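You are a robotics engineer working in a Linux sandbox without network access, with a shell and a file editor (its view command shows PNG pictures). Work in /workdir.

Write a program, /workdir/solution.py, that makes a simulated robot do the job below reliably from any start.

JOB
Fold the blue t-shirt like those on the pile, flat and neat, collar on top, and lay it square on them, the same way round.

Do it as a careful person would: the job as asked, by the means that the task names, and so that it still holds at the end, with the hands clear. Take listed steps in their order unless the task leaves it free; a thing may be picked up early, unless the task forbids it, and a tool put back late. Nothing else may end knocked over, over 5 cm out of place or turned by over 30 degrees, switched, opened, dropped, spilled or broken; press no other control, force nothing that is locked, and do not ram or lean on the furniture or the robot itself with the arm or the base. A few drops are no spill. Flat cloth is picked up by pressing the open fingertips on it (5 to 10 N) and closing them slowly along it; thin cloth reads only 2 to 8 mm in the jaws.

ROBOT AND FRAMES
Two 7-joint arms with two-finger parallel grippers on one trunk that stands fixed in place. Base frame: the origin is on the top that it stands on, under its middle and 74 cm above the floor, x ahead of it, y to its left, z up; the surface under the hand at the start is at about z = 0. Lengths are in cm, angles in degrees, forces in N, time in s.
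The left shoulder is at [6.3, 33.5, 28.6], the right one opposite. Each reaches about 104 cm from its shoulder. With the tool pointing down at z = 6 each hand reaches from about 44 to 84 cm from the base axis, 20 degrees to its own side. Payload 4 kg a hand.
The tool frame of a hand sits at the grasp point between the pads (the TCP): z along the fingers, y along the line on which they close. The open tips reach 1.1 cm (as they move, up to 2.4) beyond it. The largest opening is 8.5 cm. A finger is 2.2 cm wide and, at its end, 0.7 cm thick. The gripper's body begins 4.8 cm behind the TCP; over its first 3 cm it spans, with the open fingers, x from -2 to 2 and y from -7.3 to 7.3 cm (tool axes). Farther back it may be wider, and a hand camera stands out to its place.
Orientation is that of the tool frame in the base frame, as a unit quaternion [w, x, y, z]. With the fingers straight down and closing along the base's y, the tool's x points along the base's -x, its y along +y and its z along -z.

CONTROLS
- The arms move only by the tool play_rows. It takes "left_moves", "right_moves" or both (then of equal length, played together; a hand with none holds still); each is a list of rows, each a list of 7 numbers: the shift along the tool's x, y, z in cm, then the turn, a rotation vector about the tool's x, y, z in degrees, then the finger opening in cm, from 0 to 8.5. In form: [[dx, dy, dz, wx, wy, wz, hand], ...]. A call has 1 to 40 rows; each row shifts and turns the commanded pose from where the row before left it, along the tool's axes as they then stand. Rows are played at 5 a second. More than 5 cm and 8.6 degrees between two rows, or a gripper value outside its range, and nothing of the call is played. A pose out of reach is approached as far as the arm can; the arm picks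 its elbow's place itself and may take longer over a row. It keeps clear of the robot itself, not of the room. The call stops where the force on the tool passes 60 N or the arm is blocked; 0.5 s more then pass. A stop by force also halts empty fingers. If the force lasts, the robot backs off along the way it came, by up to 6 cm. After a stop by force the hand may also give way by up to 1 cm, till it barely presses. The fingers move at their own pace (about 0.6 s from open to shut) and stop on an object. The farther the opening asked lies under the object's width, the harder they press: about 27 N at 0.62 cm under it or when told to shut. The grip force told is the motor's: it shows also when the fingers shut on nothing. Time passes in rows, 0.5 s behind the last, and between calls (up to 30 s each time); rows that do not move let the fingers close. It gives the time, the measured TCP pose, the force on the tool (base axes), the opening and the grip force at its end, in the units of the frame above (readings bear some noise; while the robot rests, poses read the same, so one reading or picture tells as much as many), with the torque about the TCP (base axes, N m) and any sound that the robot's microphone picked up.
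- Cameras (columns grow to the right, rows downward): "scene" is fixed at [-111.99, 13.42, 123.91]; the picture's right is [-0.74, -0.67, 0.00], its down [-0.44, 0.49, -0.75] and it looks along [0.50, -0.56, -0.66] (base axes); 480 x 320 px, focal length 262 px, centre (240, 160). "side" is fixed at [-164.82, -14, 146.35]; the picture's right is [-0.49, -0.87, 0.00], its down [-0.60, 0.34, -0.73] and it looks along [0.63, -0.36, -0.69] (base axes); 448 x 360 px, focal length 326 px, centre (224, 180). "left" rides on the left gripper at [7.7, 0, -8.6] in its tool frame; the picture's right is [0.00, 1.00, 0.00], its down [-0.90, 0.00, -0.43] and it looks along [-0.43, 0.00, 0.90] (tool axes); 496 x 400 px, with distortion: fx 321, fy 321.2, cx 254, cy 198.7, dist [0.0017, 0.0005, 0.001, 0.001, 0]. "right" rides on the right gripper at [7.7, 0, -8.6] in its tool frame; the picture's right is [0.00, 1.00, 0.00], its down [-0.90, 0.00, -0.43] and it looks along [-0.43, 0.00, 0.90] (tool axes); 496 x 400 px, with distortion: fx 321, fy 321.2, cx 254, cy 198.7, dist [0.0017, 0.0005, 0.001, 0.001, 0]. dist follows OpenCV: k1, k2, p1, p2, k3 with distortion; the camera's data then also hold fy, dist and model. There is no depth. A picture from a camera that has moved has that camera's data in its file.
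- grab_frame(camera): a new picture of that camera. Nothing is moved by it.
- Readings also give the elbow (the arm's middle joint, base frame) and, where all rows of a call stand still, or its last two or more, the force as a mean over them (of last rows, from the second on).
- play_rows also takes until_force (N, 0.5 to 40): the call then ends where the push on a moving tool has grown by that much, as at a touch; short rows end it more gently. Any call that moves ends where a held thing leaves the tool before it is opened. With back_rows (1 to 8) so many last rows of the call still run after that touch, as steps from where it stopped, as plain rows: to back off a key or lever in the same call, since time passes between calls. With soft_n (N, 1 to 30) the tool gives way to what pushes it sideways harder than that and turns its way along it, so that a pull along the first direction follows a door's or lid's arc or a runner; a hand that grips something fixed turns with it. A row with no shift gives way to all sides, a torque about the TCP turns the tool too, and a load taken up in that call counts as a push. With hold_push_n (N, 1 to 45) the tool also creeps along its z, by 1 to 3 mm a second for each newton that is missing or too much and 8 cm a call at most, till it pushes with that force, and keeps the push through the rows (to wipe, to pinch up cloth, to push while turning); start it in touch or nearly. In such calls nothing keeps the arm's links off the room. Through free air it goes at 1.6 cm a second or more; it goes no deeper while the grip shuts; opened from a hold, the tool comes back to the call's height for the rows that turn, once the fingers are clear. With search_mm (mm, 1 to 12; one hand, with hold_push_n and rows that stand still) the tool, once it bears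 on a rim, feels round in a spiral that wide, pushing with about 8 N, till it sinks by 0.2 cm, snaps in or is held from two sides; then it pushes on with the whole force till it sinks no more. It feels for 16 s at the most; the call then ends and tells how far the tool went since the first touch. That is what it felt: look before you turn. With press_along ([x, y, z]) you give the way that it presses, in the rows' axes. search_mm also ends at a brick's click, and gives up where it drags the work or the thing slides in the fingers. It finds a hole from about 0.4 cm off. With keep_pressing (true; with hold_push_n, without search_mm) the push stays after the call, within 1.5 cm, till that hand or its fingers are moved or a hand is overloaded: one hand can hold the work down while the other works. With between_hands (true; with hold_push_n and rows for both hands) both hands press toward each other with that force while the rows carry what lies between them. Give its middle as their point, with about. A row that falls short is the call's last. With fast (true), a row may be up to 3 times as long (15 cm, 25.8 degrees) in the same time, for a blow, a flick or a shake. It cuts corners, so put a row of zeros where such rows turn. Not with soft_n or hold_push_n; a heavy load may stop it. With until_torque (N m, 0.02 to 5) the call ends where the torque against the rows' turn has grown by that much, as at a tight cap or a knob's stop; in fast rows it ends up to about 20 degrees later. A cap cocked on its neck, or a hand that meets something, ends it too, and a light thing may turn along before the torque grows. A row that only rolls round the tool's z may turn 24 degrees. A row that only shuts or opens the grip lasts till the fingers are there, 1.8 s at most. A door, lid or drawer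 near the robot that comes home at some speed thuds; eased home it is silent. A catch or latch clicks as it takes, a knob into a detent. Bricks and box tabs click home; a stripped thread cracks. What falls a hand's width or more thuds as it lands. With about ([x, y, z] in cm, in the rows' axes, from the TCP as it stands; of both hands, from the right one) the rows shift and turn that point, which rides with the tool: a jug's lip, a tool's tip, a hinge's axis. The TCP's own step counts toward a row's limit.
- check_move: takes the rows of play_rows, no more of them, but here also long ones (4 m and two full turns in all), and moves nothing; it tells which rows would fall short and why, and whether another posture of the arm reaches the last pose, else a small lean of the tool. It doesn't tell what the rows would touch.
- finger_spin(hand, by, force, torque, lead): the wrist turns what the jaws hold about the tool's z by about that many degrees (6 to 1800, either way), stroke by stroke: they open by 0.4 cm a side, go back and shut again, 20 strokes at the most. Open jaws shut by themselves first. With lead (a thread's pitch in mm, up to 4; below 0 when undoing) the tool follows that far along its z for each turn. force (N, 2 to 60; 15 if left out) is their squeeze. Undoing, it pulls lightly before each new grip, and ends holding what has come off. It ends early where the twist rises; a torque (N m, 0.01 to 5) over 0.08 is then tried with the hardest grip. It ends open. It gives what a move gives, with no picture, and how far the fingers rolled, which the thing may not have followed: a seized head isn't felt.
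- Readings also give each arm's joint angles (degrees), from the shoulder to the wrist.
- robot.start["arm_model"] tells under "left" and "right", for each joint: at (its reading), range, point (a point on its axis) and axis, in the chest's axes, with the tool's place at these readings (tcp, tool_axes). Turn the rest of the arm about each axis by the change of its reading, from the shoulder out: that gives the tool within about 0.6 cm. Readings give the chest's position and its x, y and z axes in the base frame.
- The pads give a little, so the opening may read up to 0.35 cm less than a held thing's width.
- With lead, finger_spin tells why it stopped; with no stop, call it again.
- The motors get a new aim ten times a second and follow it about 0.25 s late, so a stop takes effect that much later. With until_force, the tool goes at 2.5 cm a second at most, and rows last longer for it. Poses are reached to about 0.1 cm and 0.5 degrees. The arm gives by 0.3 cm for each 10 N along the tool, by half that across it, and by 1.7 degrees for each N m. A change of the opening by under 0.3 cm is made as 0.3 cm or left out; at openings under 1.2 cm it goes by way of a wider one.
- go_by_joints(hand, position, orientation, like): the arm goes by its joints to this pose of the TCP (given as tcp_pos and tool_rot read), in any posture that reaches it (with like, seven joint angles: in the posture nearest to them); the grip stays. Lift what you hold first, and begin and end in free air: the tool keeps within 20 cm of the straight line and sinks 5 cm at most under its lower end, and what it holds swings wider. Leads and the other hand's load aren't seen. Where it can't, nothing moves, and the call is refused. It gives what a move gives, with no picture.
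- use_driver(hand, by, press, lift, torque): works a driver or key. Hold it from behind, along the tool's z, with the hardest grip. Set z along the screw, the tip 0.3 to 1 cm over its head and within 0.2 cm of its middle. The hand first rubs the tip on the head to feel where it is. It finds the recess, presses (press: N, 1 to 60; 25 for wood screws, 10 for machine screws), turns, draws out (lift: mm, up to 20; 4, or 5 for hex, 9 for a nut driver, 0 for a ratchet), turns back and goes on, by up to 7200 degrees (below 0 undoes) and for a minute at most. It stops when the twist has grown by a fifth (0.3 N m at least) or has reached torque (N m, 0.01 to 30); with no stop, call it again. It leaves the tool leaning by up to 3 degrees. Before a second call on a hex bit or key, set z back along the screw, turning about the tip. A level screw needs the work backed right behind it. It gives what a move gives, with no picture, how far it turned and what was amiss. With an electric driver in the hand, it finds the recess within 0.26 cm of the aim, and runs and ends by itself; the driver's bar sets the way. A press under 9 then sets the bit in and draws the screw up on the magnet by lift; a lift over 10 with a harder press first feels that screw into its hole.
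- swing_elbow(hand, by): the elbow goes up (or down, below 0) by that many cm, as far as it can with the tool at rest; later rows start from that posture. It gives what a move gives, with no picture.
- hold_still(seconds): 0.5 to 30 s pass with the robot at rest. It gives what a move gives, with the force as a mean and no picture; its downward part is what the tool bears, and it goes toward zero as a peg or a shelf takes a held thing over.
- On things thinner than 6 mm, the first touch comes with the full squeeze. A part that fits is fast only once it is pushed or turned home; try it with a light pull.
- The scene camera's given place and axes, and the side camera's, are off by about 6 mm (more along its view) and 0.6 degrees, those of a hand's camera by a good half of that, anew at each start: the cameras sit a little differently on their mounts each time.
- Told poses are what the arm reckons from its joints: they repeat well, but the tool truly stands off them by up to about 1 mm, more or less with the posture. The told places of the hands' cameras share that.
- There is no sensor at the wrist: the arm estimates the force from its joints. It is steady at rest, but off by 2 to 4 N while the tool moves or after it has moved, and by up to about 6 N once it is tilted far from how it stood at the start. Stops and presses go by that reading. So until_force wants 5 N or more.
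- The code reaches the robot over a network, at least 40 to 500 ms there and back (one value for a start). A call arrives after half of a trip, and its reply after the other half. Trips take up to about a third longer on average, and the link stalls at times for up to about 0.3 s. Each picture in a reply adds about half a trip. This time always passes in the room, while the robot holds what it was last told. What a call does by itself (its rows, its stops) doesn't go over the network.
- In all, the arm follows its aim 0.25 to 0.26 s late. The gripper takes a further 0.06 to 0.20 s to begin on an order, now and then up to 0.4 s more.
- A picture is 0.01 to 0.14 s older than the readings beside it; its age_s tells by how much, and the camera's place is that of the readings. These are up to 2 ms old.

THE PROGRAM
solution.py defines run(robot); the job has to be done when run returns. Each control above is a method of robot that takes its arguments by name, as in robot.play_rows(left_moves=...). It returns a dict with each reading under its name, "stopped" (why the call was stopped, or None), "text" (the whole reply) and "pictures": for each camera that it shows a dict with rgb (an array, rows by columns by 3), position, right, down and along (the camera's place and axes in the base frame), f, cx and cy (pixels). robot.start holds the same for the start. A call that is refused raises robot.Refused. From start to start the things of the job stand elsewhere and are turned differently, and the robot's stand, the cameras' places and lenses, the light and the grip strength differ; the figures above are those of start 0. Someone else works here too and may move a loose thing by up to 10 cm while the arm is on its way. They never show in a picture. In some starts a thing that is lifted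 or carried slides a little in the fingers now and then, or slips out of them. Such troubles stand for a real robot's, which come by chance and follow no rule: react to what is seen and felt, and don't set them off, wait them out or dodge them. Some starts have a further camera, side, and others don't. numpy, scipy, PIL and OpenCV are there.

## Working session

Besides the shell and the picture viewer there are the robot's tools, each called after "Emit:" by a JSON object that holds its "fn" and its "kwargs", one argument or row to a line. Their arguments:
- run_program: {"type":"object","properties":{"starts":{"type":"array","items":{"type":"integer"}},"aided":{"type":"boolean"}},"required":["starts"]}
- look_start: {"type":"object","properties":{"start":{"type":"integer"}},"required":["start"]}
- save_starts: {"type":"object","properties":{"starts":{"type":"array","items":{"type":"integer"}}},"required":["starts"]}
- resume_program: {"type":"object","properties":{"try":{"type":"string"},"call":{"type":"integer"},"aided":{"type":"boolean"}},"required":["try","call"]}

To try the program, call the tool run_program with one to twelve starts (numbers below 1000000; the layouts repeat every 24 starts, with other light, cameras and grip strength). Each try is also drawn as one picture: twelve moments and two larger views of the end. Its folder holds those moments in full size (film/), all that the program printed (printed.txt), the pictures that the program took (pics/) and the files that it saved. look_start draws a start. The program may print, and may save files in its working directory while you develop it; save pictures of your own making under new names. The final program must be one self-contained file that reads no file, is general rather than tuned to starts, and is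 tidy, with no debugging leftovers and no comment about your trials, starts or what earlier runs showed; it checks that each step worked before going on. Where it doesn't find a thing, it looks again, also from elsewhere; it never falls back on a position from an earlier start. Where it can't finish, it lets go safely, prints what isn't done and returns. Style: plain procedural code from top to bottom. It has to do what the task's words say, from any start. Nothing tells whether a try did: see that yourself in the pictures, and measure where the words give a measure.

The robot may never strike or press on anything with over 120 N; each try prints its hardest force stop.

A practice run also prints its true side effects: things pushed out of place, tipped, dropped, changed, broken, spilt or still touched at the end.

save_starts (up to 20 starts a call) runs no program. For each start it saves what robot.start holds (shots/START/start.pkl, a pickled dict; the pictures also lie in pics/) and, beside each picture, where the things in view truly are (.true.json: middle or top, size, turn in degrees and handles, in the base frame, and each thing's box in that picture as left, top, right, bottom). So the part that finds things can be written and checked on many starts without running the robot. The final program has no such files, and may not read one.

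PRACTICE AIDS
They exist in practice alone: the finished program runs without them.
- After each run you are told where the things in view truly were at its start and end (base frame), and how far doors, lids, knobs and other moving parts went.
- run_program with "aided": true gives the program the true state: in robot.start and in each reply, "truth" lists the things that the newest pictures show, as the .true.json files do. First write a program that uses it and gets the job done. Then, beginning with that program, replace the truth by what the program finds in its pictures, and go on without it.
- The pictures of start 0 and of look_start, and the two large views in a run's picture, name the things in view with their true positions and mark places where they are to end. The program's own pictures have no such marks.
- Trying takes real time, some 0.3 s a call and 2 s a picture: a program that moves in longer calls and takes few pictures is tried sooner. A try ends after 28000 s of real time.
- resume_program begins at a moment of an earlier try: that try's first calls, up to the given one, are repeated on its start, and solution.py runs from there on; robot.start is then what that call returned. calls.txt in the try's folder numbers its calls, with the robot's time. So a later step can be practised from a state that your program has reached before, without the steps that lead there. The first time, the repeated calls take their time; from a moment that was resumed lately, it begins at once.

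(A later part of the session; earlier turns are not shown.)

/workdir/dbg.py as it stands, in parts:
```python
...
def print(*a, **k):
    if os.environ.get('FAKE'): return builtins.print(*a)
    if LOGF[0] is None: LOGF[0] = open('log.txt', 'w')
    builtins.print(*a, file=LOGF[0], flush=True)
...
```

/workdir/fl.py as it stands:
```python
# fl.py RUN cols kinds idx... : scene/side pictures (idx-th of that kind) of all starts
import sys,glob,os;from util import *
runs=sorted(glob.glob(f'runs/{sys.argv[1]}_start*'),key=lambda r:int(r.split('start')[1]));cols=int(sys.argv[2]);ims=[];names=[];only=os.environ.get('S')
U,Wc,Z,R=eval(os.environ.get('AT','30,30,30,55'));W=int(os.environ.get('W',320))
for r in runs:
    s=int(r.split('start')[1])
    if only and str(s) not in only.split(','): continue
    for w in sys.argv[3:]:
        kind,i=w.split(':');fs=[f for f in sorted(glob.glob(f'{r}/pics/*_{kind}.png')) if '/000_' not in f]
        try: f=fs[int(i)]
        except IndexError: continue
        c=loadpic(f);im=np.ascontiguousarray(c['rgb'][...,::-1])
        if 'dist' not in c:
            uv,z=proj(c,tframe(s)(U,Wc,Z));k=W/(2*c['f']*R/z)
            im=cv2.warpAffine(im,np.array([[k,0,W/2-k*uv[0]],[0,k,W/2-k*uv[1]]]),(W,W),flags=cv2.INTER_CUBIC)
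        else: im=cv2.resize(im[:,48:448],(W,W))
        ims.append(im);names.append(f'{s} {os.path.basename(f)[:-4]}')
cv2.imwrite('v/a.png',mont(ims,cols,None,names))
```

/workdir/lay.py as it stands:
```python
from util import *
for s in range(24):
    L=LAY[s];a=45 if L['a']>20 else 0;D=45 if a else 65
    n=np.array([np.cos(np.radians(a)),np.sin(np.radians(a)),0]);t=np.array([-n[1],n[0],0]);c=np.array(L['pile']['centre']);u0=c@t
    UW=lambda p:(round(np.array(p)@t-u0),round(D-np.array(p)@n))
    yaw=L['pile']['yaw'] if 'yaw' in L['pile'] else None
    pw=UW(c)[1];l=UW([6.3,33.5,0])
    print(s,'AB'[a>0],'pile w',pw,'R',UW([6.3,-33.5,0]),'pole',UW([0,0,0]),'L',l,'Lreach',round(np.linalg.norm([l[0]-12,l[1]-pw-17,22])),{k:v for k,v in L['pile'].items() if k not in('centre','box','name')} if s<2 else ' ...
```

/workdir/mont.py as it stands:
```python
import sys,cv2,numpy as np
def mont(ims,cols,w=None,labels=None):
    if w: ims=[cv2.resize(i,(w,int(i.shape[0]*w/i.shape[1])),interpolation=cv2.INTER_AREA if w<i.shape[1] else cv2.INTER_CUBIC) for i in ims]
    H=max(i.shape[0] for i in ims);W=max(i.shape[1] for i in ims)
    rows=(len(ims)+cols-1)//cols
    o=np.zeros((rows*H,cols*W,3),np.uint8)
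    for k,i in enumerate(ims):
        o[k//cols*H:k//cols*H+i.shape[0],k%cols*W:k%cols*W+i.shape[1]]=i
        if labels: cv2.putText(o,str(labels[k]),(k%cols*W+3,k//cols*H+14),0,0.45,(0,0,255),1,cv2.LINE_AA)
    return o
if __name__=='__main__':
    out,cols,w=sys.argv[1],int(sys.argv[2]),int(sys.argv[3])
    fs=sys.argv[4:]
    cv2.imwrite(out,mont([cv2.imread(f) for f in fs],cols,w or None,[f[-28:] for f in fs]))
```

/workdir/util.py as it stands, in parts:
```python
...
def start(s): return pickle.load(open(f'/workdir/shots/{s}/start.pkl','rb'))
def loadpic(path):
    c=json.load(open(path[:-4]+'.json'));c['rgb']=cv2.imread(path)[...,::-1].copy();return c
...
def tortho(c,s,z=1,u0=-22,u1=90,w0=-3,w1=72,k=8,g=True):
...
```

View /workdir/v/a.png

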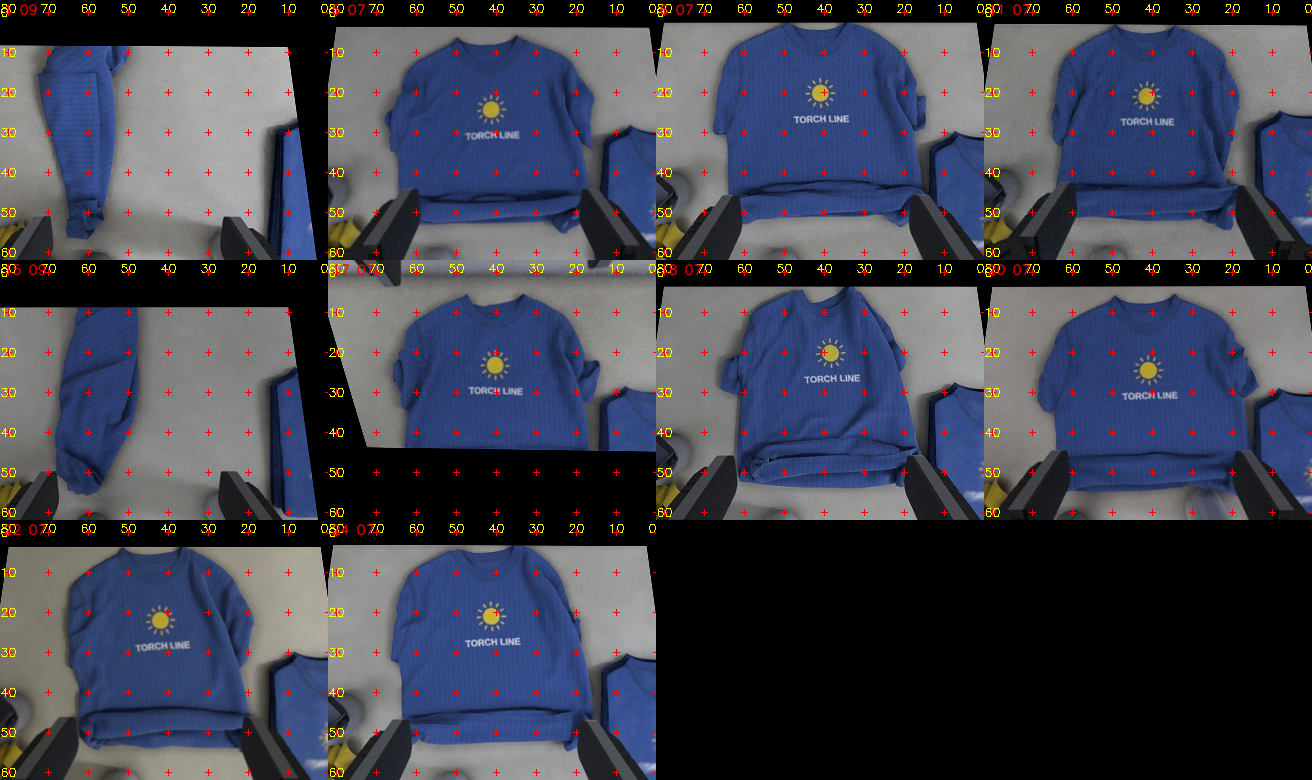

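```bash
cd /workdir && ls runs/013_start5 runs/013_start5/pics runs/014_start5/pics; python3 lay.py; cat orth.py show.py; python3 -c "
import cv2,numpy as np
a=cv2.imread('shots/24/pics/000_scene.png');b=cv2.imread('shots/15/pics/000_scene.png')
cv2.imwrite('v/b.png',cv2.resize(np.hstack([a,b]),None,fx=1.6,fy=1.6,interpolation=cv2.INTER_CUBIC))"
```

```text
runs/013_start5:
calls.txt
film
film.png
pics
printed.txt
solution.py

runs/013_start5/pics:
032_scene.json
032_scene.png
033_side.json
033_side.png
038_right.json
038_right.png
039_scene.json
039_scene.png
044_scene.json
044_scene.png
045_side.json
045_side.png
051_right.json
051_right.png
052_scene.json
052_scene.png
053_side.json
053_side.png

runs/014_start5/pics:
055_side.json
055_side.png
057_right.json
057_right.png
063_scene.json
063_scene.png
064_side.json
064_side.png
067_scene.json
067_scene.png
071_right.json
071_right.png
072_scene.json
072_scene.png
073_side.json
073_side.png
0 B pile w 48 R (51, 64) pole (79, 45) L (98, 17) Lreach 101 {'size': [28.6, 37.2, 2.0], 'yaw': -44.0, 'tilt': 0, 'foot_top_z': [2.0, 3.9]}
1 A pile w 45 R (24, 59) pole (58, 65) L (91, 59) Lreach 82 {'size': [28.6, 37.2, 2.0], 'yaw': -93.0, 'tilt': 0, 'foot_top_z': [2.0, 3.9]}
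2 B pile w 49 R (55, 64) pole (83, 45) L (102, 17) Lreach 105 
3 A pile w 48 R (25, 59) pole (59, 65) L (92, 59) Lreach 83 
4 B pile w 47 R (56, 64) pole (84, 45) L (103, 17) Lreach 105 
5 B pile w 47 R (55, 64) pole (83, 45) L (102, 17) Lreach 104 
6 B pile w 48 R (51, 64) pole (79, 45) L (98, 17) Lreach 101 
7 B pile w 50 R (30, 64) pole (58, 45) L (78, 17) Lreach 86 
8 A pile w 49 R (26, 59) pole (59, 65) L (92, 59) Lreach 83 
9 B pile w 47 R (55, 64) pole (84, 45) L (103, 17) Lreach 105 
10 A pile w 47 R (26, 59) pole (59, 65) L (93, 59) Lreach 84 
11 B pile w 43 R (51, 64) pole (79, 45) L (98, 17) Lreach 99 
12 B pile w 48 R (51, 64) pole (79, 45) L (98, 17) Lreach 101 
13 B pile w 42 R (51, 64) pole (79, 45) L (98, 17) Lreach 98 
14 B pile w 47 R (50, 64) pole (79, 45) L (98, 17) Lreach 100 
15 A pile w 42 R (26, 59) pole (59, 65) L (92, 59) Lreach 83 
16 B pile w 40 R (50, 64) pole (78, 45) L (98, 17) Lreach 97 
17 A pile w 47 R (25, 59) pole (59, 65) L (92, 59) Lreach 83 
18 B pile w 47 R (50, 64) pole (78, 45) L (98, 17) Lreach 100 
19 B pile w 44 R (50, 64) pole (78, 45) L (98, 17) Lreach 99 
20 A pile w 48 R (26, 59) pole (60, 65) L (93, 59) Lreach 84 
21 A pile w 48 R (25, 59) pole (59, 65) L (92, 59) Lreach 83 
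22 B pile w 48 R (51, 64) pole (79, 45) L (98, 17) Lreach 101 
23 B pile w 48 R (51, 64) pole (79, 45) L (98, 17) Lreach 101 
import sys,glob,os
from util import *
run=sorted(glob.glob(f'runs/{sys.argv[1]}*'))[-1];s=int(run.split('start')[1]);z=float(sys.argv[2])
fs=[glob.glob(f'{run}/pics/{int(n):03d}_*.png')[0] for n in sys.argv[3:]]
kw=eval(os.environ.get('KW','{}'))
cv2.imwrite('v/a.png',mont([tortho(loadpic(f),s,z,**kw) for f in fs],int(os.environ.get('C',min(2,len(fs)))),None,[os.path.basename(f) for f in fs]))
import sys,glob,os,cv2,numpy as np,json
from util import *
# show.py run cols [first] [last]: scene/side pictures are cropped to the work area
run=sorted(glob.glob(f'runs/{sys.argv[1]}*'))[-1];cols=int(sys.argv[2])
fs=sorted(glob.glob(run+'/pics/*.png'));fs=[f for f in fs if not os.path.basename(f).startswith('000')]
a=int(sys.argv[3]) if len(sys.argv)>3 else 0;b=int(sys.argv[4]) if len(sys.argv)>4 else 9999
fs=[f for f in fs if a<=int(os.path.basename(f)[:3])<=b]
if len(sys.argv)>5: fs=[f for f in fs if any(k in os.path.basename(f) for k in sys.argv[5].split(','))]
ims=[]
for f in fs:
    c=loadpic(f);im=c['rgb'][...,::-1]
    if 'dist' not in c:
        uv,z=proj(c,[35,-22,25]);r=c['f']*58/z;s=400/(2*r)
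        im=cv2.warpAffine(np.ascontiguousarray(im),np.array([[s,0,248-s*uv[0]],[0,s,200-s*uv[1]]]),(496,400),flags=cv2.INTER_CUBIC)
    ims.append(np.ascontiguousarray(im))
cv2.imwrite('v/a.png',mont(ims,cols,int(os.environ.get('W',400)),[os.path.basename(f) for f in fs]))
```

View /workdir/v/b.png

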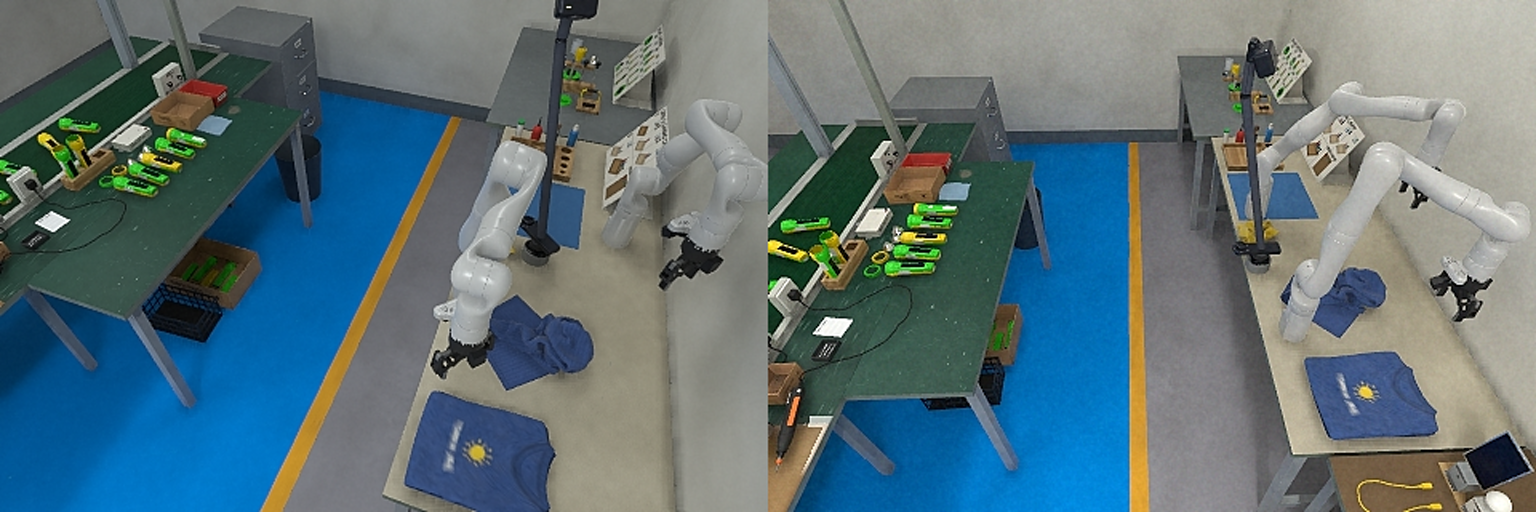

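```bash
cd /workdir && python3 - <<'E'
from util import *
import glob
fs=['runs/013_start5/pics/038_right.png','runs/013_start5/pics/051_right.png','runs/014_start5/pics/071_right.png']
ims=[tortho(loadpic(f),5,z,-22,70,-3,70,5.5) for f,z in zip(fs,(1,2,5))]
cv2.imwrite('v/a.png',mont(ims,3,None,fs))
E
cat e5.py; cat e6.py
```

```text
def run(robot):
    table(45, 44.125, (56.8, -60.3)); begin(robot)
    peek('right', T(26, 26), 150, 35, 32)
    g = {'left': np.r_[T(45, 36, 2.4), -55 * direction(135), 135], 'right': np.r_[T(26, 36, 2.4), 0, 0, 135]}
    g['left'][:2] -= tip_of(g['left'])[:2] - T(45, 36)
    travel({h: [moved(g[h], [0, 0, 12])] for h in HANDS}, {h: 5.0 for h in HANDS}, 8)
    pinch(g, 5.0)
    Y = -direction(42); X = -left_of(Y); O = np.array([56.8, -60.3]) - 18.6 * Y
    S = lambda x, y, z=None: O + x * X + y * Y if z is None else np.r_[O + x * X + y * Y, z]
    P = lambda u, w, z, t=None: (T(u + 9.7, w, z), T(u - 9.7, w, z), t)
    Q = lambda y, z, t=None: (S(9.0, y, z), S(-10.4, y, z), t)
    carry(g, [P(35.5, 35, 5), P(35.5, 28, 20), P(33, 20, 34), P(28, 18, 42)])
    snap('scene', 'side')
    carry(g, [P(10, 17, 42), Q(-12, 41), Q(-12, 37), Q(0, 28), Q(11, 17), Q(19, 8), Q(21, 5)], 3.5)
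    snap('scene')
    let_go()
    pr = view_pose('right', T(0, 36), 55, [TB['ang'] + 180, TB['ang'] + 135, TB['ang'] + 90])
    pl = carry_pose('left', T(45, 25, 30), state['pose']['left'][5], pr)
    travel({'left': [moved(state['pose']['left'], [-4, 4, 5]), pl], 'right': [moved(state['pose']['right'], [0, 0, 10]), pr]}, {h: 8.5 for h in HANDS}, 9)
    snap('right', 'scene', 'side')

def run(robot):
    table(45, 44.125, (56.8, -60.3)); begin(robot)
    d = unit(T(-36, 29) - T(0, 0))
    yaw = heading(d) + 90
    yaw += 360 * round((180 - yaw) / 360)
    print(yaw)
    g = {'right': np.r_[T(24.5, 33.5, 2.4), 0, 0, yaw]}
    travel({'right': [moved(g['right'], [0, 0, 12])]}, {'right': 5.0}, 8)
    pinch(g, 5.0)
    P = lambda u, w, z: np.r_[T(u, w, z), 0, 0, yaw]
    travel({'right': [P(23, 34.7, 6), P(17, 39.5, 10), P(6, 48.5, 10)]}, None, 3)
    snap('scene', 'side')
    travel({'right': [P(-8, 60, 10), P(-11, 62.3, 7.5)]}, None, 3)
    let_go(['right'])
    pr = view_pose('right', T(0, 44), 55, [TB['ang'] + 180, TB['ang'] + 135, TB['ang'] + 90])
    travel({'right': [moved(state['pose']['right'], [0, 0, 10]), pr]}, {h: 8.5 for h in HANDS}, 9)
    snap('right', 'scene', 'side')
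```

View /workdir/v/a.png

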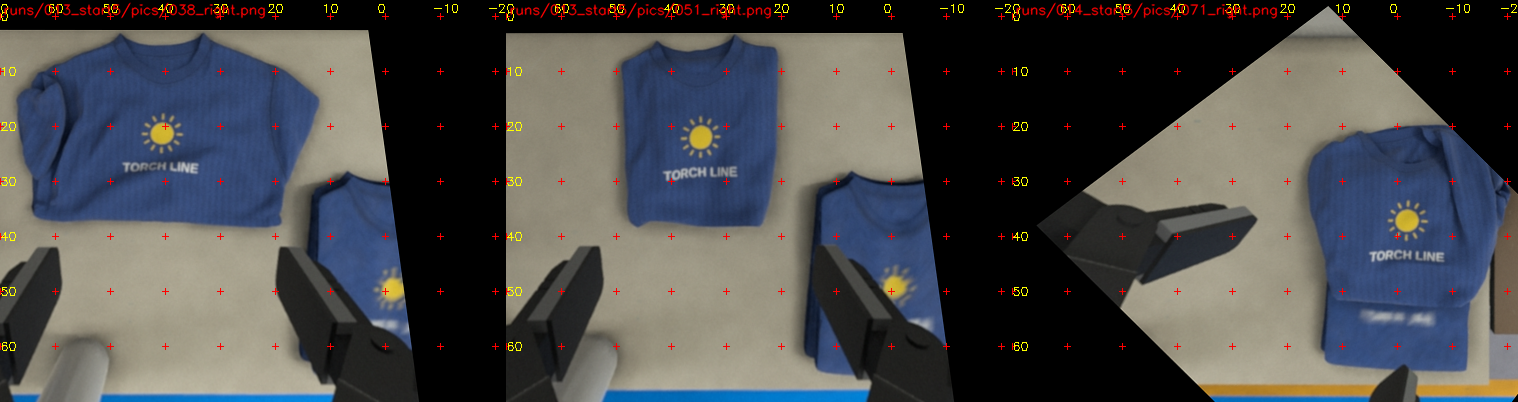

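```bash
cd /workdir && S=5,18,22,17 AT=40,14,42,48 W=380 python3 fl.py 020 4 scene:1 side:0 && cp v/a.png v/b.png && S=5,6,11,18,22,24,17,20 K=4 python3 res.py 020 4 shirt:1 && grep -h -A3 Traceback runs/0*/log.txt | head; cut -c1-210 runs/020_start1/log.txt | sed -n 20,52p
```

```text
Traceback (most recent call last):
  File "solution.py", line 623, in g
    try: f(robot)
         ~^^^^^^^
--
Traceback (most recent call last):
  File "solution.py", line 623, in g
    try: f(robot)
         ~^^^^^^^
[20s t=17.1] play  l:[44.6, 40.2, 43.8] [-8, -13, 60] Fz1.6 o8.53 r:[-6.4, 40.9, 43.8] [-15, -4, 15] Fz-0.6 o0.0
      J [91, 24, 56, 61, -35, 100, 74] dE9 c0 [-16, 11, 42, 74, 7, 102, -106] dE4 c0
[22s t=19.6] play  l:[28.7, 47.1, 15.1] [-37, -7, 10] Fz2.1 o8.53 r:[-6.4, 40.9, 43.8] [-15, -4, 15] Fz-0.5 o0.0
      J [73, 61, 29, 50, -58, 94, 124] dE6 c1 [-16, 11, 42, 74, 7, 102, -106] dE4 c0
   cam 5
   * corner [24.2, 49.6] [24.8, 49.7]
[54s t=24.4] play  l:[28.1, 46.8, 2.8] [-37, -7, 10] Fz5.5 o0.23 r:[-6.4, 40.9, 43.8] [-15, -4, 15] Fz-0.5 o0.0
      J [72, 71, 27, 51, -61, 86, 130] dE6 c0 [-16, 11, 42, 74, 7, 102, -106] dE4 c0
   * wait 15
[74s t=26.6] play  l:[34.1, 37.5, 12.5] [-45, -30, 25] Fz0.5 o0.23 r:[-6.4, 40.9, 43.8] [-15, -4, 15] Fz-0.8 o0.0
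      J [57, 60, 24, 72, -71, 88, 143] dE7 c0 [-16, 11, 42, 74, 7, 102, -106] dE4 c0
[108s t=29.7] play  l:[34.1, 37.5, 12.6] [-45, -30, 25] Fz0.5 o0.23 r:[46.7, 41.8, 20.0] [9, -9, 128] Fz0.7 o8.53 right hand out of reach, approached as far as the arm can: row 12 (row 12: the arm would meet th
      J [57, 60, 24, 72, -71, 88, 143] dE7 c0 [46, 9, -21, 122, 18, 57, -131] dE3 c0
   cam 6
   * corner [60.5, 42.9] [60.6, 42.2]
[153s t=33.6] play  l:[34.1, 37.5, 12.6] [-45, -30, 25] Fz0.5 o0.23 r:[47.9, 41.8, 18.1] [8, -8, 129] Fz0.6 o4.03 right hand out of reach, approached as far as the arm can: row 1 (row 1: the arm would meet the 
      J [57, 60, 24, 72, -71, 88, 143] dE7 c0 [105, 12, 48, 124, 2, 50, -110] dE6 c0
   own [[31.0, 40.0, 10.9], [60.3, 42.7, 0.3], [45.2, 23.3, 0.1], [33.8, 28.1, 0.1]] neck [39.2, 31.9, 7.3] open 0.21 top 13.1
   * centre [40.0, 0.0]
[306s t=47.1] play  l:[62.8, 15.9, 80.8] [60, -30, 182] Fz-0.6 o0.23 r:[19.2, 16.2, 80.8] [60, -30, 282] Fz-0.1 o0.0
      J [57, 1, 18, 44, 12, 69, -38] dE0 c0 [75, -8, 36, 51, 60, 88, 91] dE5 c0
   own [[62.3, 12.4, 78.5], [59.8, 5.5, 34.9], [55.1, 8.2, 3.3], [66.9, 18.9, 26.8]] neck [65.9, 21.8, 12.2] open 0.08 top 81.0
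   own [[62.4, 12.4, 78.5], [60.1, 4.7, 35.1], [55.3, 7.7, 3.4], [67.6, 17.7, 26.8]] neck [67.0, 20.6, 12.2] open 0.07 top 81.0
[412s t=56.7] play  l:[61.5, 46.7, 6.2] [0, 0, 197] Fz1.2 o0.23 r:[18.9, 45.8, 6.1] [-30, 0, 312] Fz-0.8 o0.0
      J [72, 27, 7, 130, -8, 23, -76] dE1 c0 [10, 36, 29, 136, -11, 41, 161] dE8 c0
[438s t=59.0] play  l:[61.5, 46.7, 16.2] [0, 0, 197] Fz1.5 o3.04 r:[18.9, 42.8, 15.7] [-30, 0, 312] Fz-1.5 o3.0
      J [76, 13, 10, 123, -3, 45, -81] dE1 c0 [10, 20, 26, 126, -1, 64, 150] dE5 c0
[448s t=62.9] play  l:[72.0, 20.0, 38.0] [0, 0, 154] Fz2.0 o8.53 r:[40.0, 29.7, 45.7] [15, 0, 180] Fz-1.5 o8.53
      J [37, 16, 17, 74, -5, 90, 5] dE2 c0 [-9, -7, -36, 86, 2, 87, -28] dE4 c0
   cam 7
[450s t=64.2] play  l:[72.0, 20.0, 38.0] [0, 0, 154] Fz1.7 o8.53 r:[32.0, 30.8, 46.1] [10, 0, 180] Fz0.5 o8.53
      J [38, 16, 17, 74, -4, 90, 5] dE2 c0 [-13, -10, -23, 87, -2, 92, -10] dE3 c0
```

View /workdir/v/b.png

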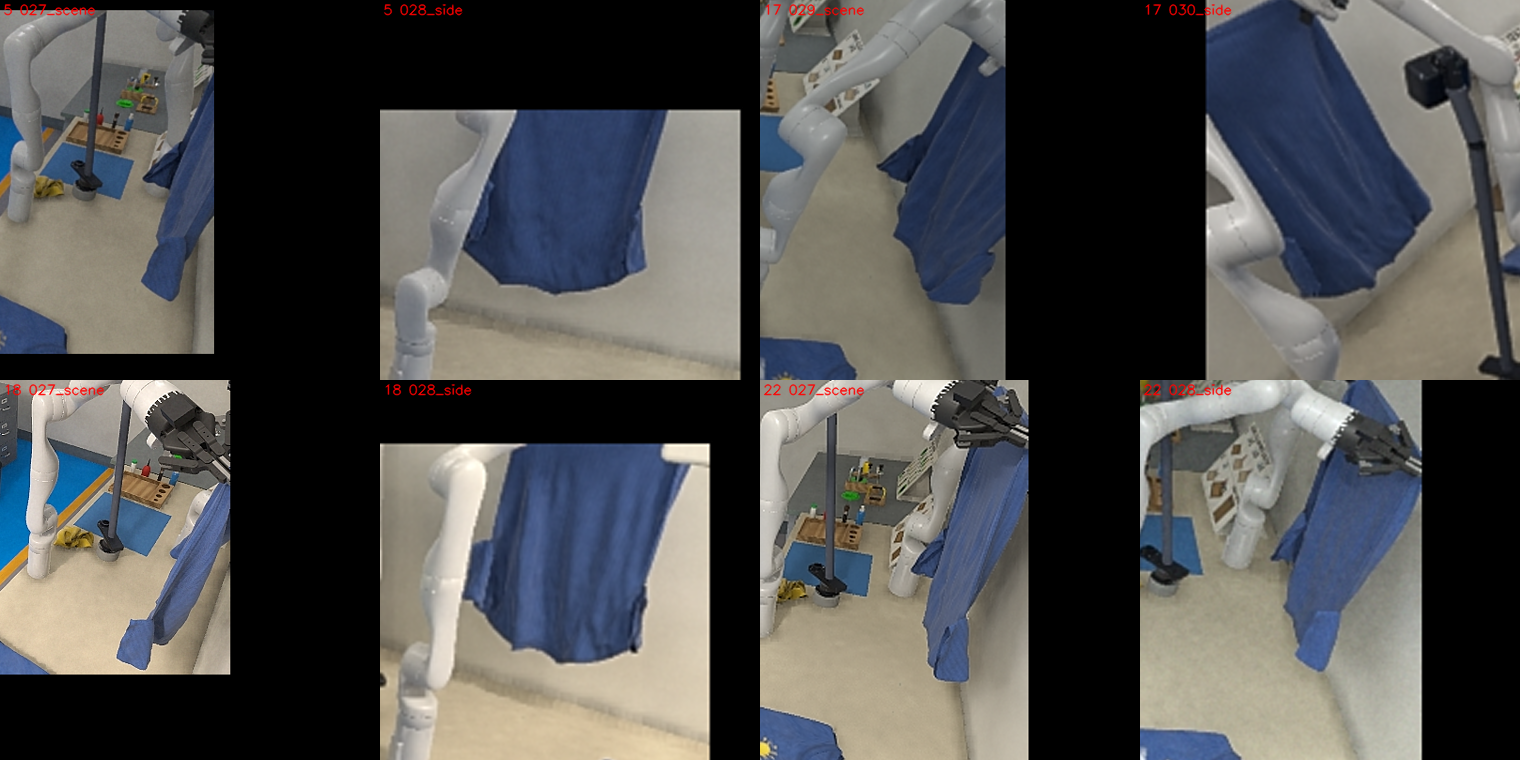

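View /workdir/v/a.png

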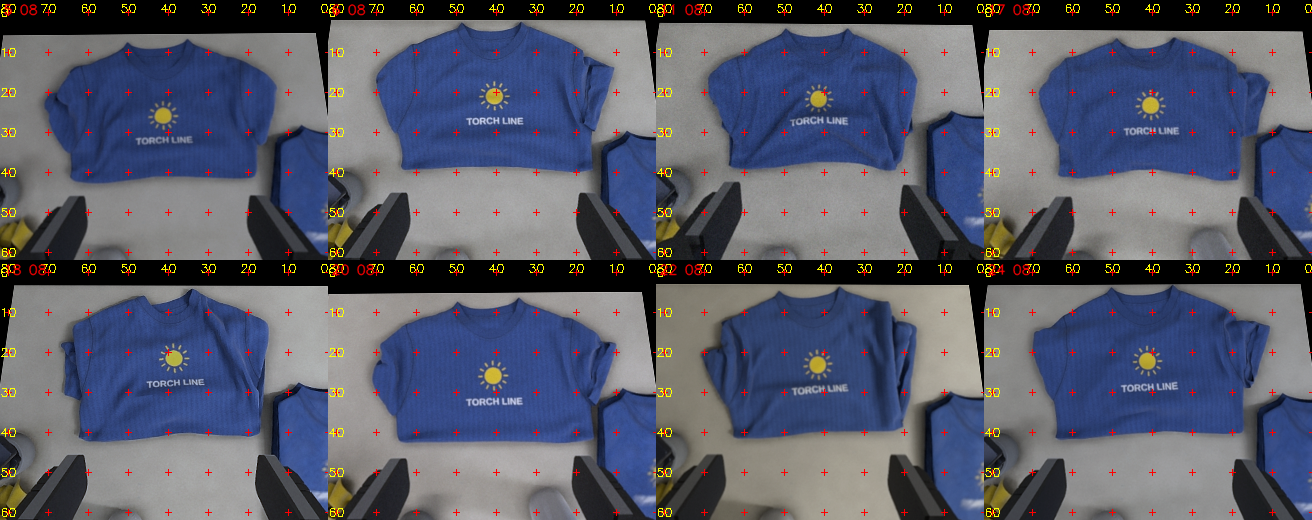

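```bash
cd /workdir
grep -H "\* wait" runs/020_*/log.txt | cut -c1-60; for s in 17 20 15 5; do echo == $s; grep -A7 "\* wait" runs/020_start$s/log.txt | cut -c1-330; done; cat fake.py
```

```text
runs/020_start1/log.txt:   * wait 15
runs/020_start11/log.txt:   * wait 15
runs/020_start15/log.txt:   * wait 15
runs/020_start17/log.txt:   * wait 15
runs/020_start18/log.txt:   * wait 15
runs/020_start20/log.txt:   * wait 15
runs/020_start22/log.txt:   * wait 15
runs/020_start24/log.txt:   * wait 15
runs/020_start5/log.txt:   * wait 15
runs/020_start6/log.txt:   * wait 15
== 17
   * wait 15
[80s t=29.2] play  l:[36.6, 39.0, 13.2] [-30, -15, 10] Fz1.2 o0.2 r:[-6.6, 42.7, 43.8] [-14, -4, 15] Fz-0.6 o0.0
      J [54, 50, 2, 72, -37, 70, 134] dE0 c0 [83, -14, 122, 75, 25, 105, -121] dE6 c0
[125s t=33.4] play  l:[36.7, 38.9, 13.2] [-30, -15, 10] Fz0.7 o0.2 r:[57.3, 51.1, 15.5] [2, -1, 160] Fz-1.3 o8.47
      J [54, 50, 2, 72, -37, 70, 134] dE0 c0 [136, 42, 90, 122, -45, 65, -43] dE26 c0
[158s t=36.4] elbow  l:[36.7, 38.9, 13.2] [-30, -15, 10] Fz0.7 o0.2 r:[57.3, 51.0, 15.5] [2, -1, 160] Fz0.0 o8.47 right hand out of reach, approached as far as the arm can: row 1
      J [54, 50, 2, 72, -37, 70, 134] dE0 c0 [104, 16, 32, 122, -9, 44, -87] dE5 c0
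   cam 6
== 20
   * wait 15
[80s t=22.6] play  l:[33.4, 35.3, 12.9] [-30, -30, 60] Fz1.3 o0.32 r:[-6.4, 43.3, 43.8] [-14, -4, 15] Fz0.5 o0.0
      J [58, 52, 16, 76, -62, 68, 105] dE4 c0 [-39, 10, 19, 74, 12, 101, -106] dE1 c0
[144s t=28.3] play  l:[33.5, 35.2, 12.9] [-30, -30, 60] Fz-0.3 o0.32 r:[54.8, 43.8, 15.5] [6, -5, 140] Fz-0.3 o8.53
      J [58, 52, 16, 76, -62, 68, 105] dE4 c0 [-60, -32, -105, 120, -30, 54, -69] dE19 c0
[160s t=30.0] elbow  l:[33.5, 35.2, 12.9] [-30, -30, 60] Fz-0.5 o0.32 r:[54.8, 43.8, 15.6] [6, -5, 140] Fz0.2 o8.53 right hand out of reach, approached as far as the arm can: row 1
      J [58, 52, 16, 76, -62, 68, 105] dE4 c0 [-74, -21, -129, 120, -12, 47, -88] dE11 c0
   cam 6
== 15
   * wait 15
[84s t=25.3] play  l:[33.2, 35.1, 13.4] [-30, -15, 50] Fz-0.9 o0.23 r:[-6.7, 37.2, 43.8] [-14, -4, 15] Fz0.5 o0.0
      J [66, 59, 32, 58, -59, 87, 100] dE8 c0 [-19, 17, 42, 68, 4, 104, -105] dE5 c0
[126s t=28.9] play  l:[33.2, 35.0, 13.3] [-30, -15, 50] Fz0.5 o0.23 r:[46.7, 45.4, 19.4] [7, -5, 139] Fz0.6 o8.46 right hand out of reach, approached as far as the arm can: row 14 (row 14: the arm would meet the other arm; short by 3.6 cm and 5.0 degrees)
      J [66, 59, 32, 58, -59, 87, 100] dE8 c0 [43, 3, -26, 128, 12, 52, -118] dE1 c0
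   cam 6
   * corner [58.1, 47.3] [58.2, 47.0]
[178s t=34.7] play  l:[33.2, 35.0, 13.3] [-30, -15, 50] Fz0.3 o0.23 r:[47.6, 45.5, 17.6] [6, -4, 140] Fz0.3 o4.02 right hand out of reach, approached as far as the arm can: row 1 (row 1: the arm would meet the other arm; short by 2.0 cm and 2.0 degrees)
== 5
   * wait 15
[66s t=25.2] play  l:[33.0, 39.7, 12.8] [-15, -45, 80] Fz0.3 o0.32 r:[0.2, 44.1, 43.2] [5, -19, 105] Fz0.1 o0.0
      J [39, 56, -18, 74, -47, 36, 89] dE6 c0 [-15, 31, 6, 45, 13, 93, -54] dE0 c0
[108s t=29.1] play  l:[33.0, 39.7, 12.7] [-15, -45, 80] Fz-0.3 o0.32 r:[54.2, 43.0, 15.2] [-4, -2, 200] Fz-0.2 o8.53
      J [39, 56, -18, 74, -47, 37, 89] dE6 c0 [17, 5, -23, 137, 1, 43, -21] dE2 c0
   cam 6
   * corner [59.0, 42.5] [58.4, 42.4]
[172s t=33.8] play  l:[33.0, 39.7, 12.8] [-15, -45, 80] Fz-0.1 o0.32 r:[54.9, 42.9, 2.8] [-14, -5, 200] Fz5.7 o0.27
# kinematic stand-in for the robot: checks rows and prints strains
import sys,json,numpy as np,importlib
from util import *
from scipy.spatial.transform import Rotation as R
class Fake:
    class Refused(Exception): pass
    def __init__(s,n):
        s.start=start(n);tr=[]
        for c in ('scene','side','left','right'):
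            try: tr+=json.load(open(f'shots/{n}/pics/000_{c}.true.json'))['things']
            except Exception: pass
        s.start['truth']=tr;s.r=dict(s.start);s.t=0
    def play_rows(s,fast=False,**k):
        r=dict(s.r);n=0
        for h in ('left','right'):
            rows=k.get(h+'_moves')
            if not rows: continue
            n=len(rows);assert n<=40
            p=np.array(r[h+'_tcp_pos'],float);q=R.from_quat(np.roll(r[h+'_tool_rot'],-1))
            for x in rows:
                m=3 if fast else 1
                assert np.linalg.norm(x[:3])<=5*m and np.linalg.norm(x[3:6])<=8.6*m and 0<=x[6]<=8.5,x
                p=p+q.apply(x[:3]);q=q*R.from_rotvec(x[3:6],degrees=True)
            r[h+'_tcp_pos']=p.tolist();r[h+'_tool_rot']=np.roll(q.as_quat(),1).tolist();r[h+'_opening']=max(.36,x[6])
            import solution as S;r[h+'_elbow']=S.arm_joints(h,S.state['pose'][h][None])[0][0].tolist()
        s.t+=n*.2+.7;r['t']=round(s.t,1);s.r=r;return r
    def swing_elbow(s,**k): return s.r
    def hold_still(s,seconds): s.t+=seconds;return s.r
    def grab_frame(s,camera):
        if camera not in s.start['pictures']: raise s.Refused()
        return {'pictures':s.start['pictures']}
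if __name__=='__main__':
    import solution
    for n in sys.argv[1:]:
        print('=====',n);solution.TB.clear();solution.run(Fake(int(n)))
```

Emit:
{"fn": "save_starts", "kwargs": {
  "starts": [28,29,30,31,32,33,34,35,36,37,38,39,40,41,42,43,44,45,46,47]
}}

```text
shots/28: start.pkl, pics/000_scene.true.json, pics/000_right.true.json, pics/000_left.true.json, pics/000_side.true.json
shots/29: start.pkl, pics/000_scene.true.json, pics/000_right.true.json, pics/000_left.true.json, pics/000_side.true.json
shots/30: start.pkl, pics/000_scene.true.json, pics/000_right.true.json, pics/000_left.true.json, pics/000_side.true.json
shots/31: start.pkl, pics/000_scene.true.json, pics/000_right.true.json, pics/000_left.true.json, pics/000_side.true.json
shots/32: start.pkl, pics/000_scene.true.json, pics/000_right.true.json, pics/000_left.true.json, pics/000_side.true.json
shots/33: start.pkl, pics/000_scene.true.json, pics/000_right.true.json, pics/000_left.true.json, pics/000_side.true.json
shots/34: start.pkl, pics/000_scene.true.json, pics/000_right.true.json, pics/000_left.true.json, pics/000_side.true.json
shots/35: start.pkl, pics/000_scene.true.json, pics/000_right.true.json, pics/000_left.true.json, pics/000_side.true.json
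shots/36: start.pkl, pics/000_scene.true.json, pics/000_right.true.json, pics/000_left.true.json, pics/000_side.true.json
shots/37: start.pkl, pics/000_scene.true.json, pics/000_right.true.json, pics/000_left.true.json, pics/000_side.true.json
shots/38: start.pkl, pics/000_scene.true.json, pics/000_right.true.json, pics/000_left.true.json, pics/000_side.true.json
shots/39: start.pkl, pics/000_scene.true.json, pics/000_right.true.json, pics/000_left.true.json, pics/000_side.true.json
shots/40: start.pkl, pics/000_scene.true.json, pics/000_right.true.json, pics/000_left.true.json, pics/000_side.true.json
shots/41: start.pkl, pics/000_scene.true.json, pics/000_right.true.json, pics/000_left.true.json, pics/000_side.true.json
shots/42: start.pkl, pics/000_scene.true.json, pics/000_right.true.json, pics/000_left.true.json, pics/000_side.true.json
shots/43: start.pkl, pics/000_scene.true.json, pics/000_right.true.json, pics/000_left.true.json, pics/000_side.true.json
shots/44: start.pkl, pics/000_scene.true.json, pics/000_right.true.json, pics/000_left.true.json, pics/000_side.true.json
shots/45: start.pkl, pics/000_scene.true.json, pics/000_right.true.json, pics/000_left.true.json, pics/000_side.true.json
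shots/46: start.pkl, pics/000_scene.true.json, pics/000_right.true.json, pics/000_left.true.json, pics/000_side.true.json
shots/47: start.pkl, pics/000_scene.true.json, pics/000_right.true.json, pics/000_left.true.json, pics/000_side.true.json
```

```bash
cd /workdir && cat > t8.py <<'E'
from util import *
from scipy.spatial.transform import Rotation as R
from scipy.spatial.distance import cdist
st=start(15);M=st['arm_model'];ch=np.array(st['chest position'])
print(M['right'])
def fk(h,q):
    m=M[h];js=m['joints'] if 'joints' in m else None
    P=[np.array(j['point'],float) for j in js]+[np.array(m['tcp'],float)];A=[np.array(j['axis'],float) for j in js]
    for i,j in enumerate(js):
        r=R.from_rotvec(A[i]*(q[i]-j['at']),degrees=True)
        for k in range(i+1,8): P[k]=P[i]+r.apply(P[k]-P[i])
        for k in range(i+1,7): A[k]=r.apply(A[k])
    return np.array(P)+ch
def dense(P): return np.vstack([np.linspace(a,b,10,endpoint=False) for a,b in zip(P[:-1],P[1:])])
for ql,qr in (([66,59,32,58,-59,87,100],[43,3,-26,128,12,52,-118]),([57,60,24,72,-71,88,143],[46,9,-21,122,18,57,-131]),([58,52,16,76,-62,68,105],[-74,-21,-129,120,-12,47,-88]),([54,50,2,72,-37,70,134],[104,16,32,122,-9,44,-87])):
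    a,b=dense(fk('left',ql)),dense(fk('right',qr));d=cdist(a,b);i,j=np.unravel_index(d.argmin(),d.shape);print(d.min().round(1),i,j,a[i].round(),b[j].round())
E
python3 t8.py
```

```text
{'at': [2.38, 8.24, 33.71, 94.02, -4.63, 79.16, -148.05], 'range': [[-175.0, 175.0], [-126.0, 126.0], [-175.0, 175.0], [2.0, 145.0], [-175.0, 175.0], [-117.0, 117.0], [-175.0, 175.0]], 'point': [[6.0, -33.0, -12.83], [6.02, -33.54, 0.0], [9.06, -34.05, 20.82], [12.4, -33.38, 41.59], [30.1, -43.66, 37.62], [38.94, -49.15, 35.62], [38.95, -49.13, 18.88]], 'axis': [[0.0, 0.0, 1.0], [-0.0416, 0.9991, 0.0], [-0.1432, -0.006, -0.9897], [0.5142, 0.854, -0.0796], [-0.8335, 0.5194, 0.1884], [0.5288, 0.8487, -0.0002], [0.0003, 0.0001, 1.0]], 'slides': [False, False, False, False, False, False, False], 'tcp': [38.94, -49.13, 4.67], 'tool_axes': [[-1.0, -0.0004, 0.0003], [-0.0004, 1.0, -0.0001], [-0.0003, -0.0001, -1.0]]}Traceback (most recent call last):
  File "/workdir/t8.py", line 16, in <module>
    a,b=dense(fk('left',ql)),dense(fk('right',qr));d=cdist(a,b);i,j=np.unravel_index(d.argmin(),d.shape);print(d.min().round(1),i,j,a[i].round(),b[j].round())
              ~~^^^^^^^^^^^
  File "/workdir/t8.py", line 8, in fk
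    P=[np.array(j['point'],float) for j in js]+[np.array(m['tcp'],float)];A=[np.array(j['axis'],float) for j in js]
                                           ^^
TypeError: 'NoneType' object is not iterable
```

```bash
cd /workdir && python3 - <<'E'
s=open('t8.py').read()
s=s.replace("print(M['right'])","print(M['left']['axis'],M['left']['at'])").replace("m=M[h];js=m['joints'] if 'joints' in m else None","m=M[h];js=[dict(point=p,axis=a,at=t) for p,a,t in zip(m['point'],m['axis'],m['at'])]")
open('t8.py','w').write(s)
E
python3 t8.py
```

```text
[[0.0, 0.0, -1.0], [0.7022, 0.7119, 0.0], [0.4009, -0.3955, 0.8264], [0.6702, 0.7416, 0.0297], [0.7294, -0.6655, 0.1583], [0.674, 0.7387, 0.0002], [-0.0006, 0.0008, -1.0]] [44.61, 34.27, 3.03, 46.65, -1.72, 99.16, 137.64]
11.3 31 51 [23. -1. 49.] [ 16. -10.  48.]
11.8 30 50 [26.  3. 49.] [19. -6. 50.]
12.0 32 50 [27.  3. 52.] [17. -2. 47.]
16.6 27 50 [23. 11. 52.] [13. -1. 47.]
```

```bash
cd /workdir && for s in 5 18 22 11; do echo == $s; grep -A9 "\* centre" runs/020_start$s/log.txt | grep -v "  J " | cut -c1-230; done; head -c 1500 runs/020_start5/calls.txt; ls runs/020_start5; grep -n "80.8" runs/020_start5/calls.txt | head -3 | cut -c1-600
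```

```text
== 5
   * centre [40.0, 0.0]
   plan right [1, 16, 0, 0, 0, 0, 0, 0, 0, 0, 0, 0, 0, 0, 0, 0, 0] worst [56.0, 43.4, 12.7] [ 15. -15. 219.]
[320s t=44.9] play  l:[62.9, 14.8, 81.2] [60, -15, 258] Fz-1.0 o0.32 r:[19.8, 15.6, 80.3] [75, 15, 334] Fz-2.9 o0.27
   own [[61.2, 12.2, 77.4], [16.1, 13.9, 78.3], [17.7, 16.2, 26.3], [59.2, 22.9, 29.1]] neck [44.0, 14.8, 17.6] open 0.09 top 82.0
   own [[61.2, 12.2, 77.4], [16.1, 13.9, 78.3], [18.3, 16.9, 26.2], [58.3, 23.5, 29.2]] neck [43.9, 15.8, 17.6] open 0.09 top 82.0
[391s t=51.5] play  l:[61.0, 46.6, 6.3] [-15, 0, 244] Fz1.1 o0.32 r:[20.2, 46.6, 5.8] [15, -30, 318] Fz1.2 o0.27
[412s t=53.7] play  l:[60.0, 45.5, 16.2] [-15, 0, 244] Fz-1.0 o3.0 r:[23.3, 45.6, 15.4] [15, -30, 318] Fz0.8 o2.97
== 18
   * centre [39.9, 0.0]
[283s t=43.9] play  l:[63.4, 15.2, 80.5] [75, -15, 151] Fz-4.1 o0.24 r:[19.7, 16.2, 80.6] [75, 15, 331] Fz0.0 o0.28
   own [[59.5, 11.9, 79.7], [16.4, 13.6, 79.3], [18.4, 17.3, 25.6], [62.5, 18.0, 28.4]] neck [44.5, 14.3, 18.4] open 0.12 top 82.3
   own [[59.6, 11.8, 79.6], [16.5, 13.7, 79.3], [18.5, 16.3, 25.6], [62.4, 18.8, 28.6]] neck [44.5, 13.8, 18.4] open 0.11 top 82.4
[351s t=50.2] play  l:[60.4, 46.4, 6.2] [-15, 0, 152] Fz-0.1 o0.24 r:[19.0, 46.8, 6.2] [0, -15, 316] Fz1.4 o0.28
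[377s t=53.2] play  l:[59.5, 45.4, 16.0] [-15, 0, 152] Fz-0.5 o3.04 r:[20.0, 45.8, 16.2] [0, -15, 316] Fz0.1 o2.96
[380s t=56.5] play  l:[71.9, 20.0, 38.0] [0, 0, 128] Fz0.1 o8.53 r:[40.0, 29.8, 45.8] [11, 11, 225] Fz1.0 o8.53
== 22
   * centre [39.9, 0.0]
[313s t=50.2] play  l:[63.1, 15.5, 80.7] [75, -15, 152] Fz-2.7 o0.29 r:[19.6, 16.3, 80.5] [75, 15, 332] Fz1.3 o0.29
   own [[62.1, 12.8, 76.4], [16.7, 14.3, 78.2], [17.8, 12.2, 26.0], [59.9, 18.4, 29.2]] neck [46.4, 13.5, 18.2] open 0.08 top 82.8
   own [[62.1, 12.8, 76.4], [16.7, 14.3, 78.2], [20.3, 19.1, 26.1], [58.3, 19.5, 29.4]] neck [46.2, 14.3, 18.2] open 0.08 top 82.8
[391s t=57.5] play  l:[60.7, 46.2, 6.2] [-15, 0, 153] Fz2.3 o0.23 r:[18.5, 46.6, 6.1] [0, -15, 317] Fz0.4 o0.29
[412s t=59.7] play  l:[59.7, 45.1, 16.0] [-15, 0, 153] Fz0.8 o2.95 r:[19.5, 45.5, 16.1] [0, -15, 317] Fz-0.1 o3.01
[420s t=63.0] play  l:[71.9, 19.9, 37.9] [0, 0, 128] Fz-0.4 o8.48 r:[40.0, 29.7, 45.8] [10, 10, 225] Fz-0.1 o8.51
== 11
   * centre [39.9, 0.0]
[309s t=42.5] play  l:[63.2, 15.1, 80.5] [75, -15, 250] Fz0.7 o0.28 r:[19.7, 16.1, 80.5] [75, 14, 329] Fz2.6 o0.28
   own [[61.1, 10.9, 78.5], [16.7, 12.8, 78.2], [19.7, 19.8, 26.2], [62.7, 19.4, 27.3]] neck [42.0, 12.9, 16.9] open 0.1 top 81.4
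   own [[61.1, 10.9, 78.5], [16.6, 12.8, 78.1], [18.6, 20.2, 26.3], [62.0, 21.3, 27.3]] neck [42.0, 14.0, 16.8] open 0.1 top 81.4
[370s t=49.2] play  l:[61.4, 45.9, 6.0] [-15, -15, 250] Fz-1.0 o0.28 r:[19.4, 46.3, 6.0] [0, -30, 330] Fz2.0 o0.24
[390s t=51.4] play  l:[61.5, 43.7, 15.8] [-15, -15, 250] Fz0.5 o2.97 r:[21.5, 44.1, 15.5] [0, -30, 330] Fz-1.0 o3.01
[398s t=54.9] play  l:[71.7, 20.0, 38.1] [0, 0, 130] Fz0.3 o8.5 r:[39.9, 29.7, 45.8] [11, 10, 225] Fz0.4 o8.5
1 2.1 s play_rows
2 2.2 s grab_frame
3 2.5 s grab_frame
4 5.2 s play_rows
5 5.3 s grab_frame
6 7.1 s play_rows
7 11.6 s play_rows
8 13.3 s play_rows
9 15.0 s play_rows
10 15.1 s grab_frame
11 17.1 s play_rows
12 19.0 s play_rows
13 19.2 s grab_frame
14 23.5 s play_rows
15 25.2 s play_rows
16 29.1 s play_rows
17 29.3 s grab_frame
18 33.8 s play_rows
19 34.0 s grab_frame
20 44.9 s play_rows
21 45.0 s grab_frame
22 45.2 s grab_frame
23 51.5 s play_rows
24 53.7 s play_rows
25 56.8 s play_rows
26 56.9 s grab_frame
27 57.2 s grab_frame
28 59.3 s play_rows
29 61.8 s swing_elbow
30 65.6 s play_rows
31 69.6 s play_rows
32 69.7 s grab_frame
33 74.0 s play_rows
34 76.4 s play_rows
35 78.4 s play_rows
36 78.5 s grab_frame
37 78.8 s grab_frame
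38 82.1 s play_rows
39 84.8 s swing_elbow
40 93.6 s play_rows
41 100.8 s play_rows
42 100.9 s grab_frame
43 101.1 s grab_frame
44 105.4 s play_rows
45 105.6 s grab_frame
46 105.8 s grab_frame
47 109.7 s play_rows
48 112.1 s play_rows
49 114.0 s play_rows
50 116.1 s play_rows
51 116.2 s grab_frame
52 116.5 s grab_frame
53 116.7 s grab_frame
calls.txt
cam01.pkl
cam02.pkl
cam03.pkl
cam04.pkl
cam05.pkl
cam06.pkl
cam07.pkl
cam08.pkl
cam09.pkl
film
film.png
log.txt
pics
printed.txt
solution.py
```

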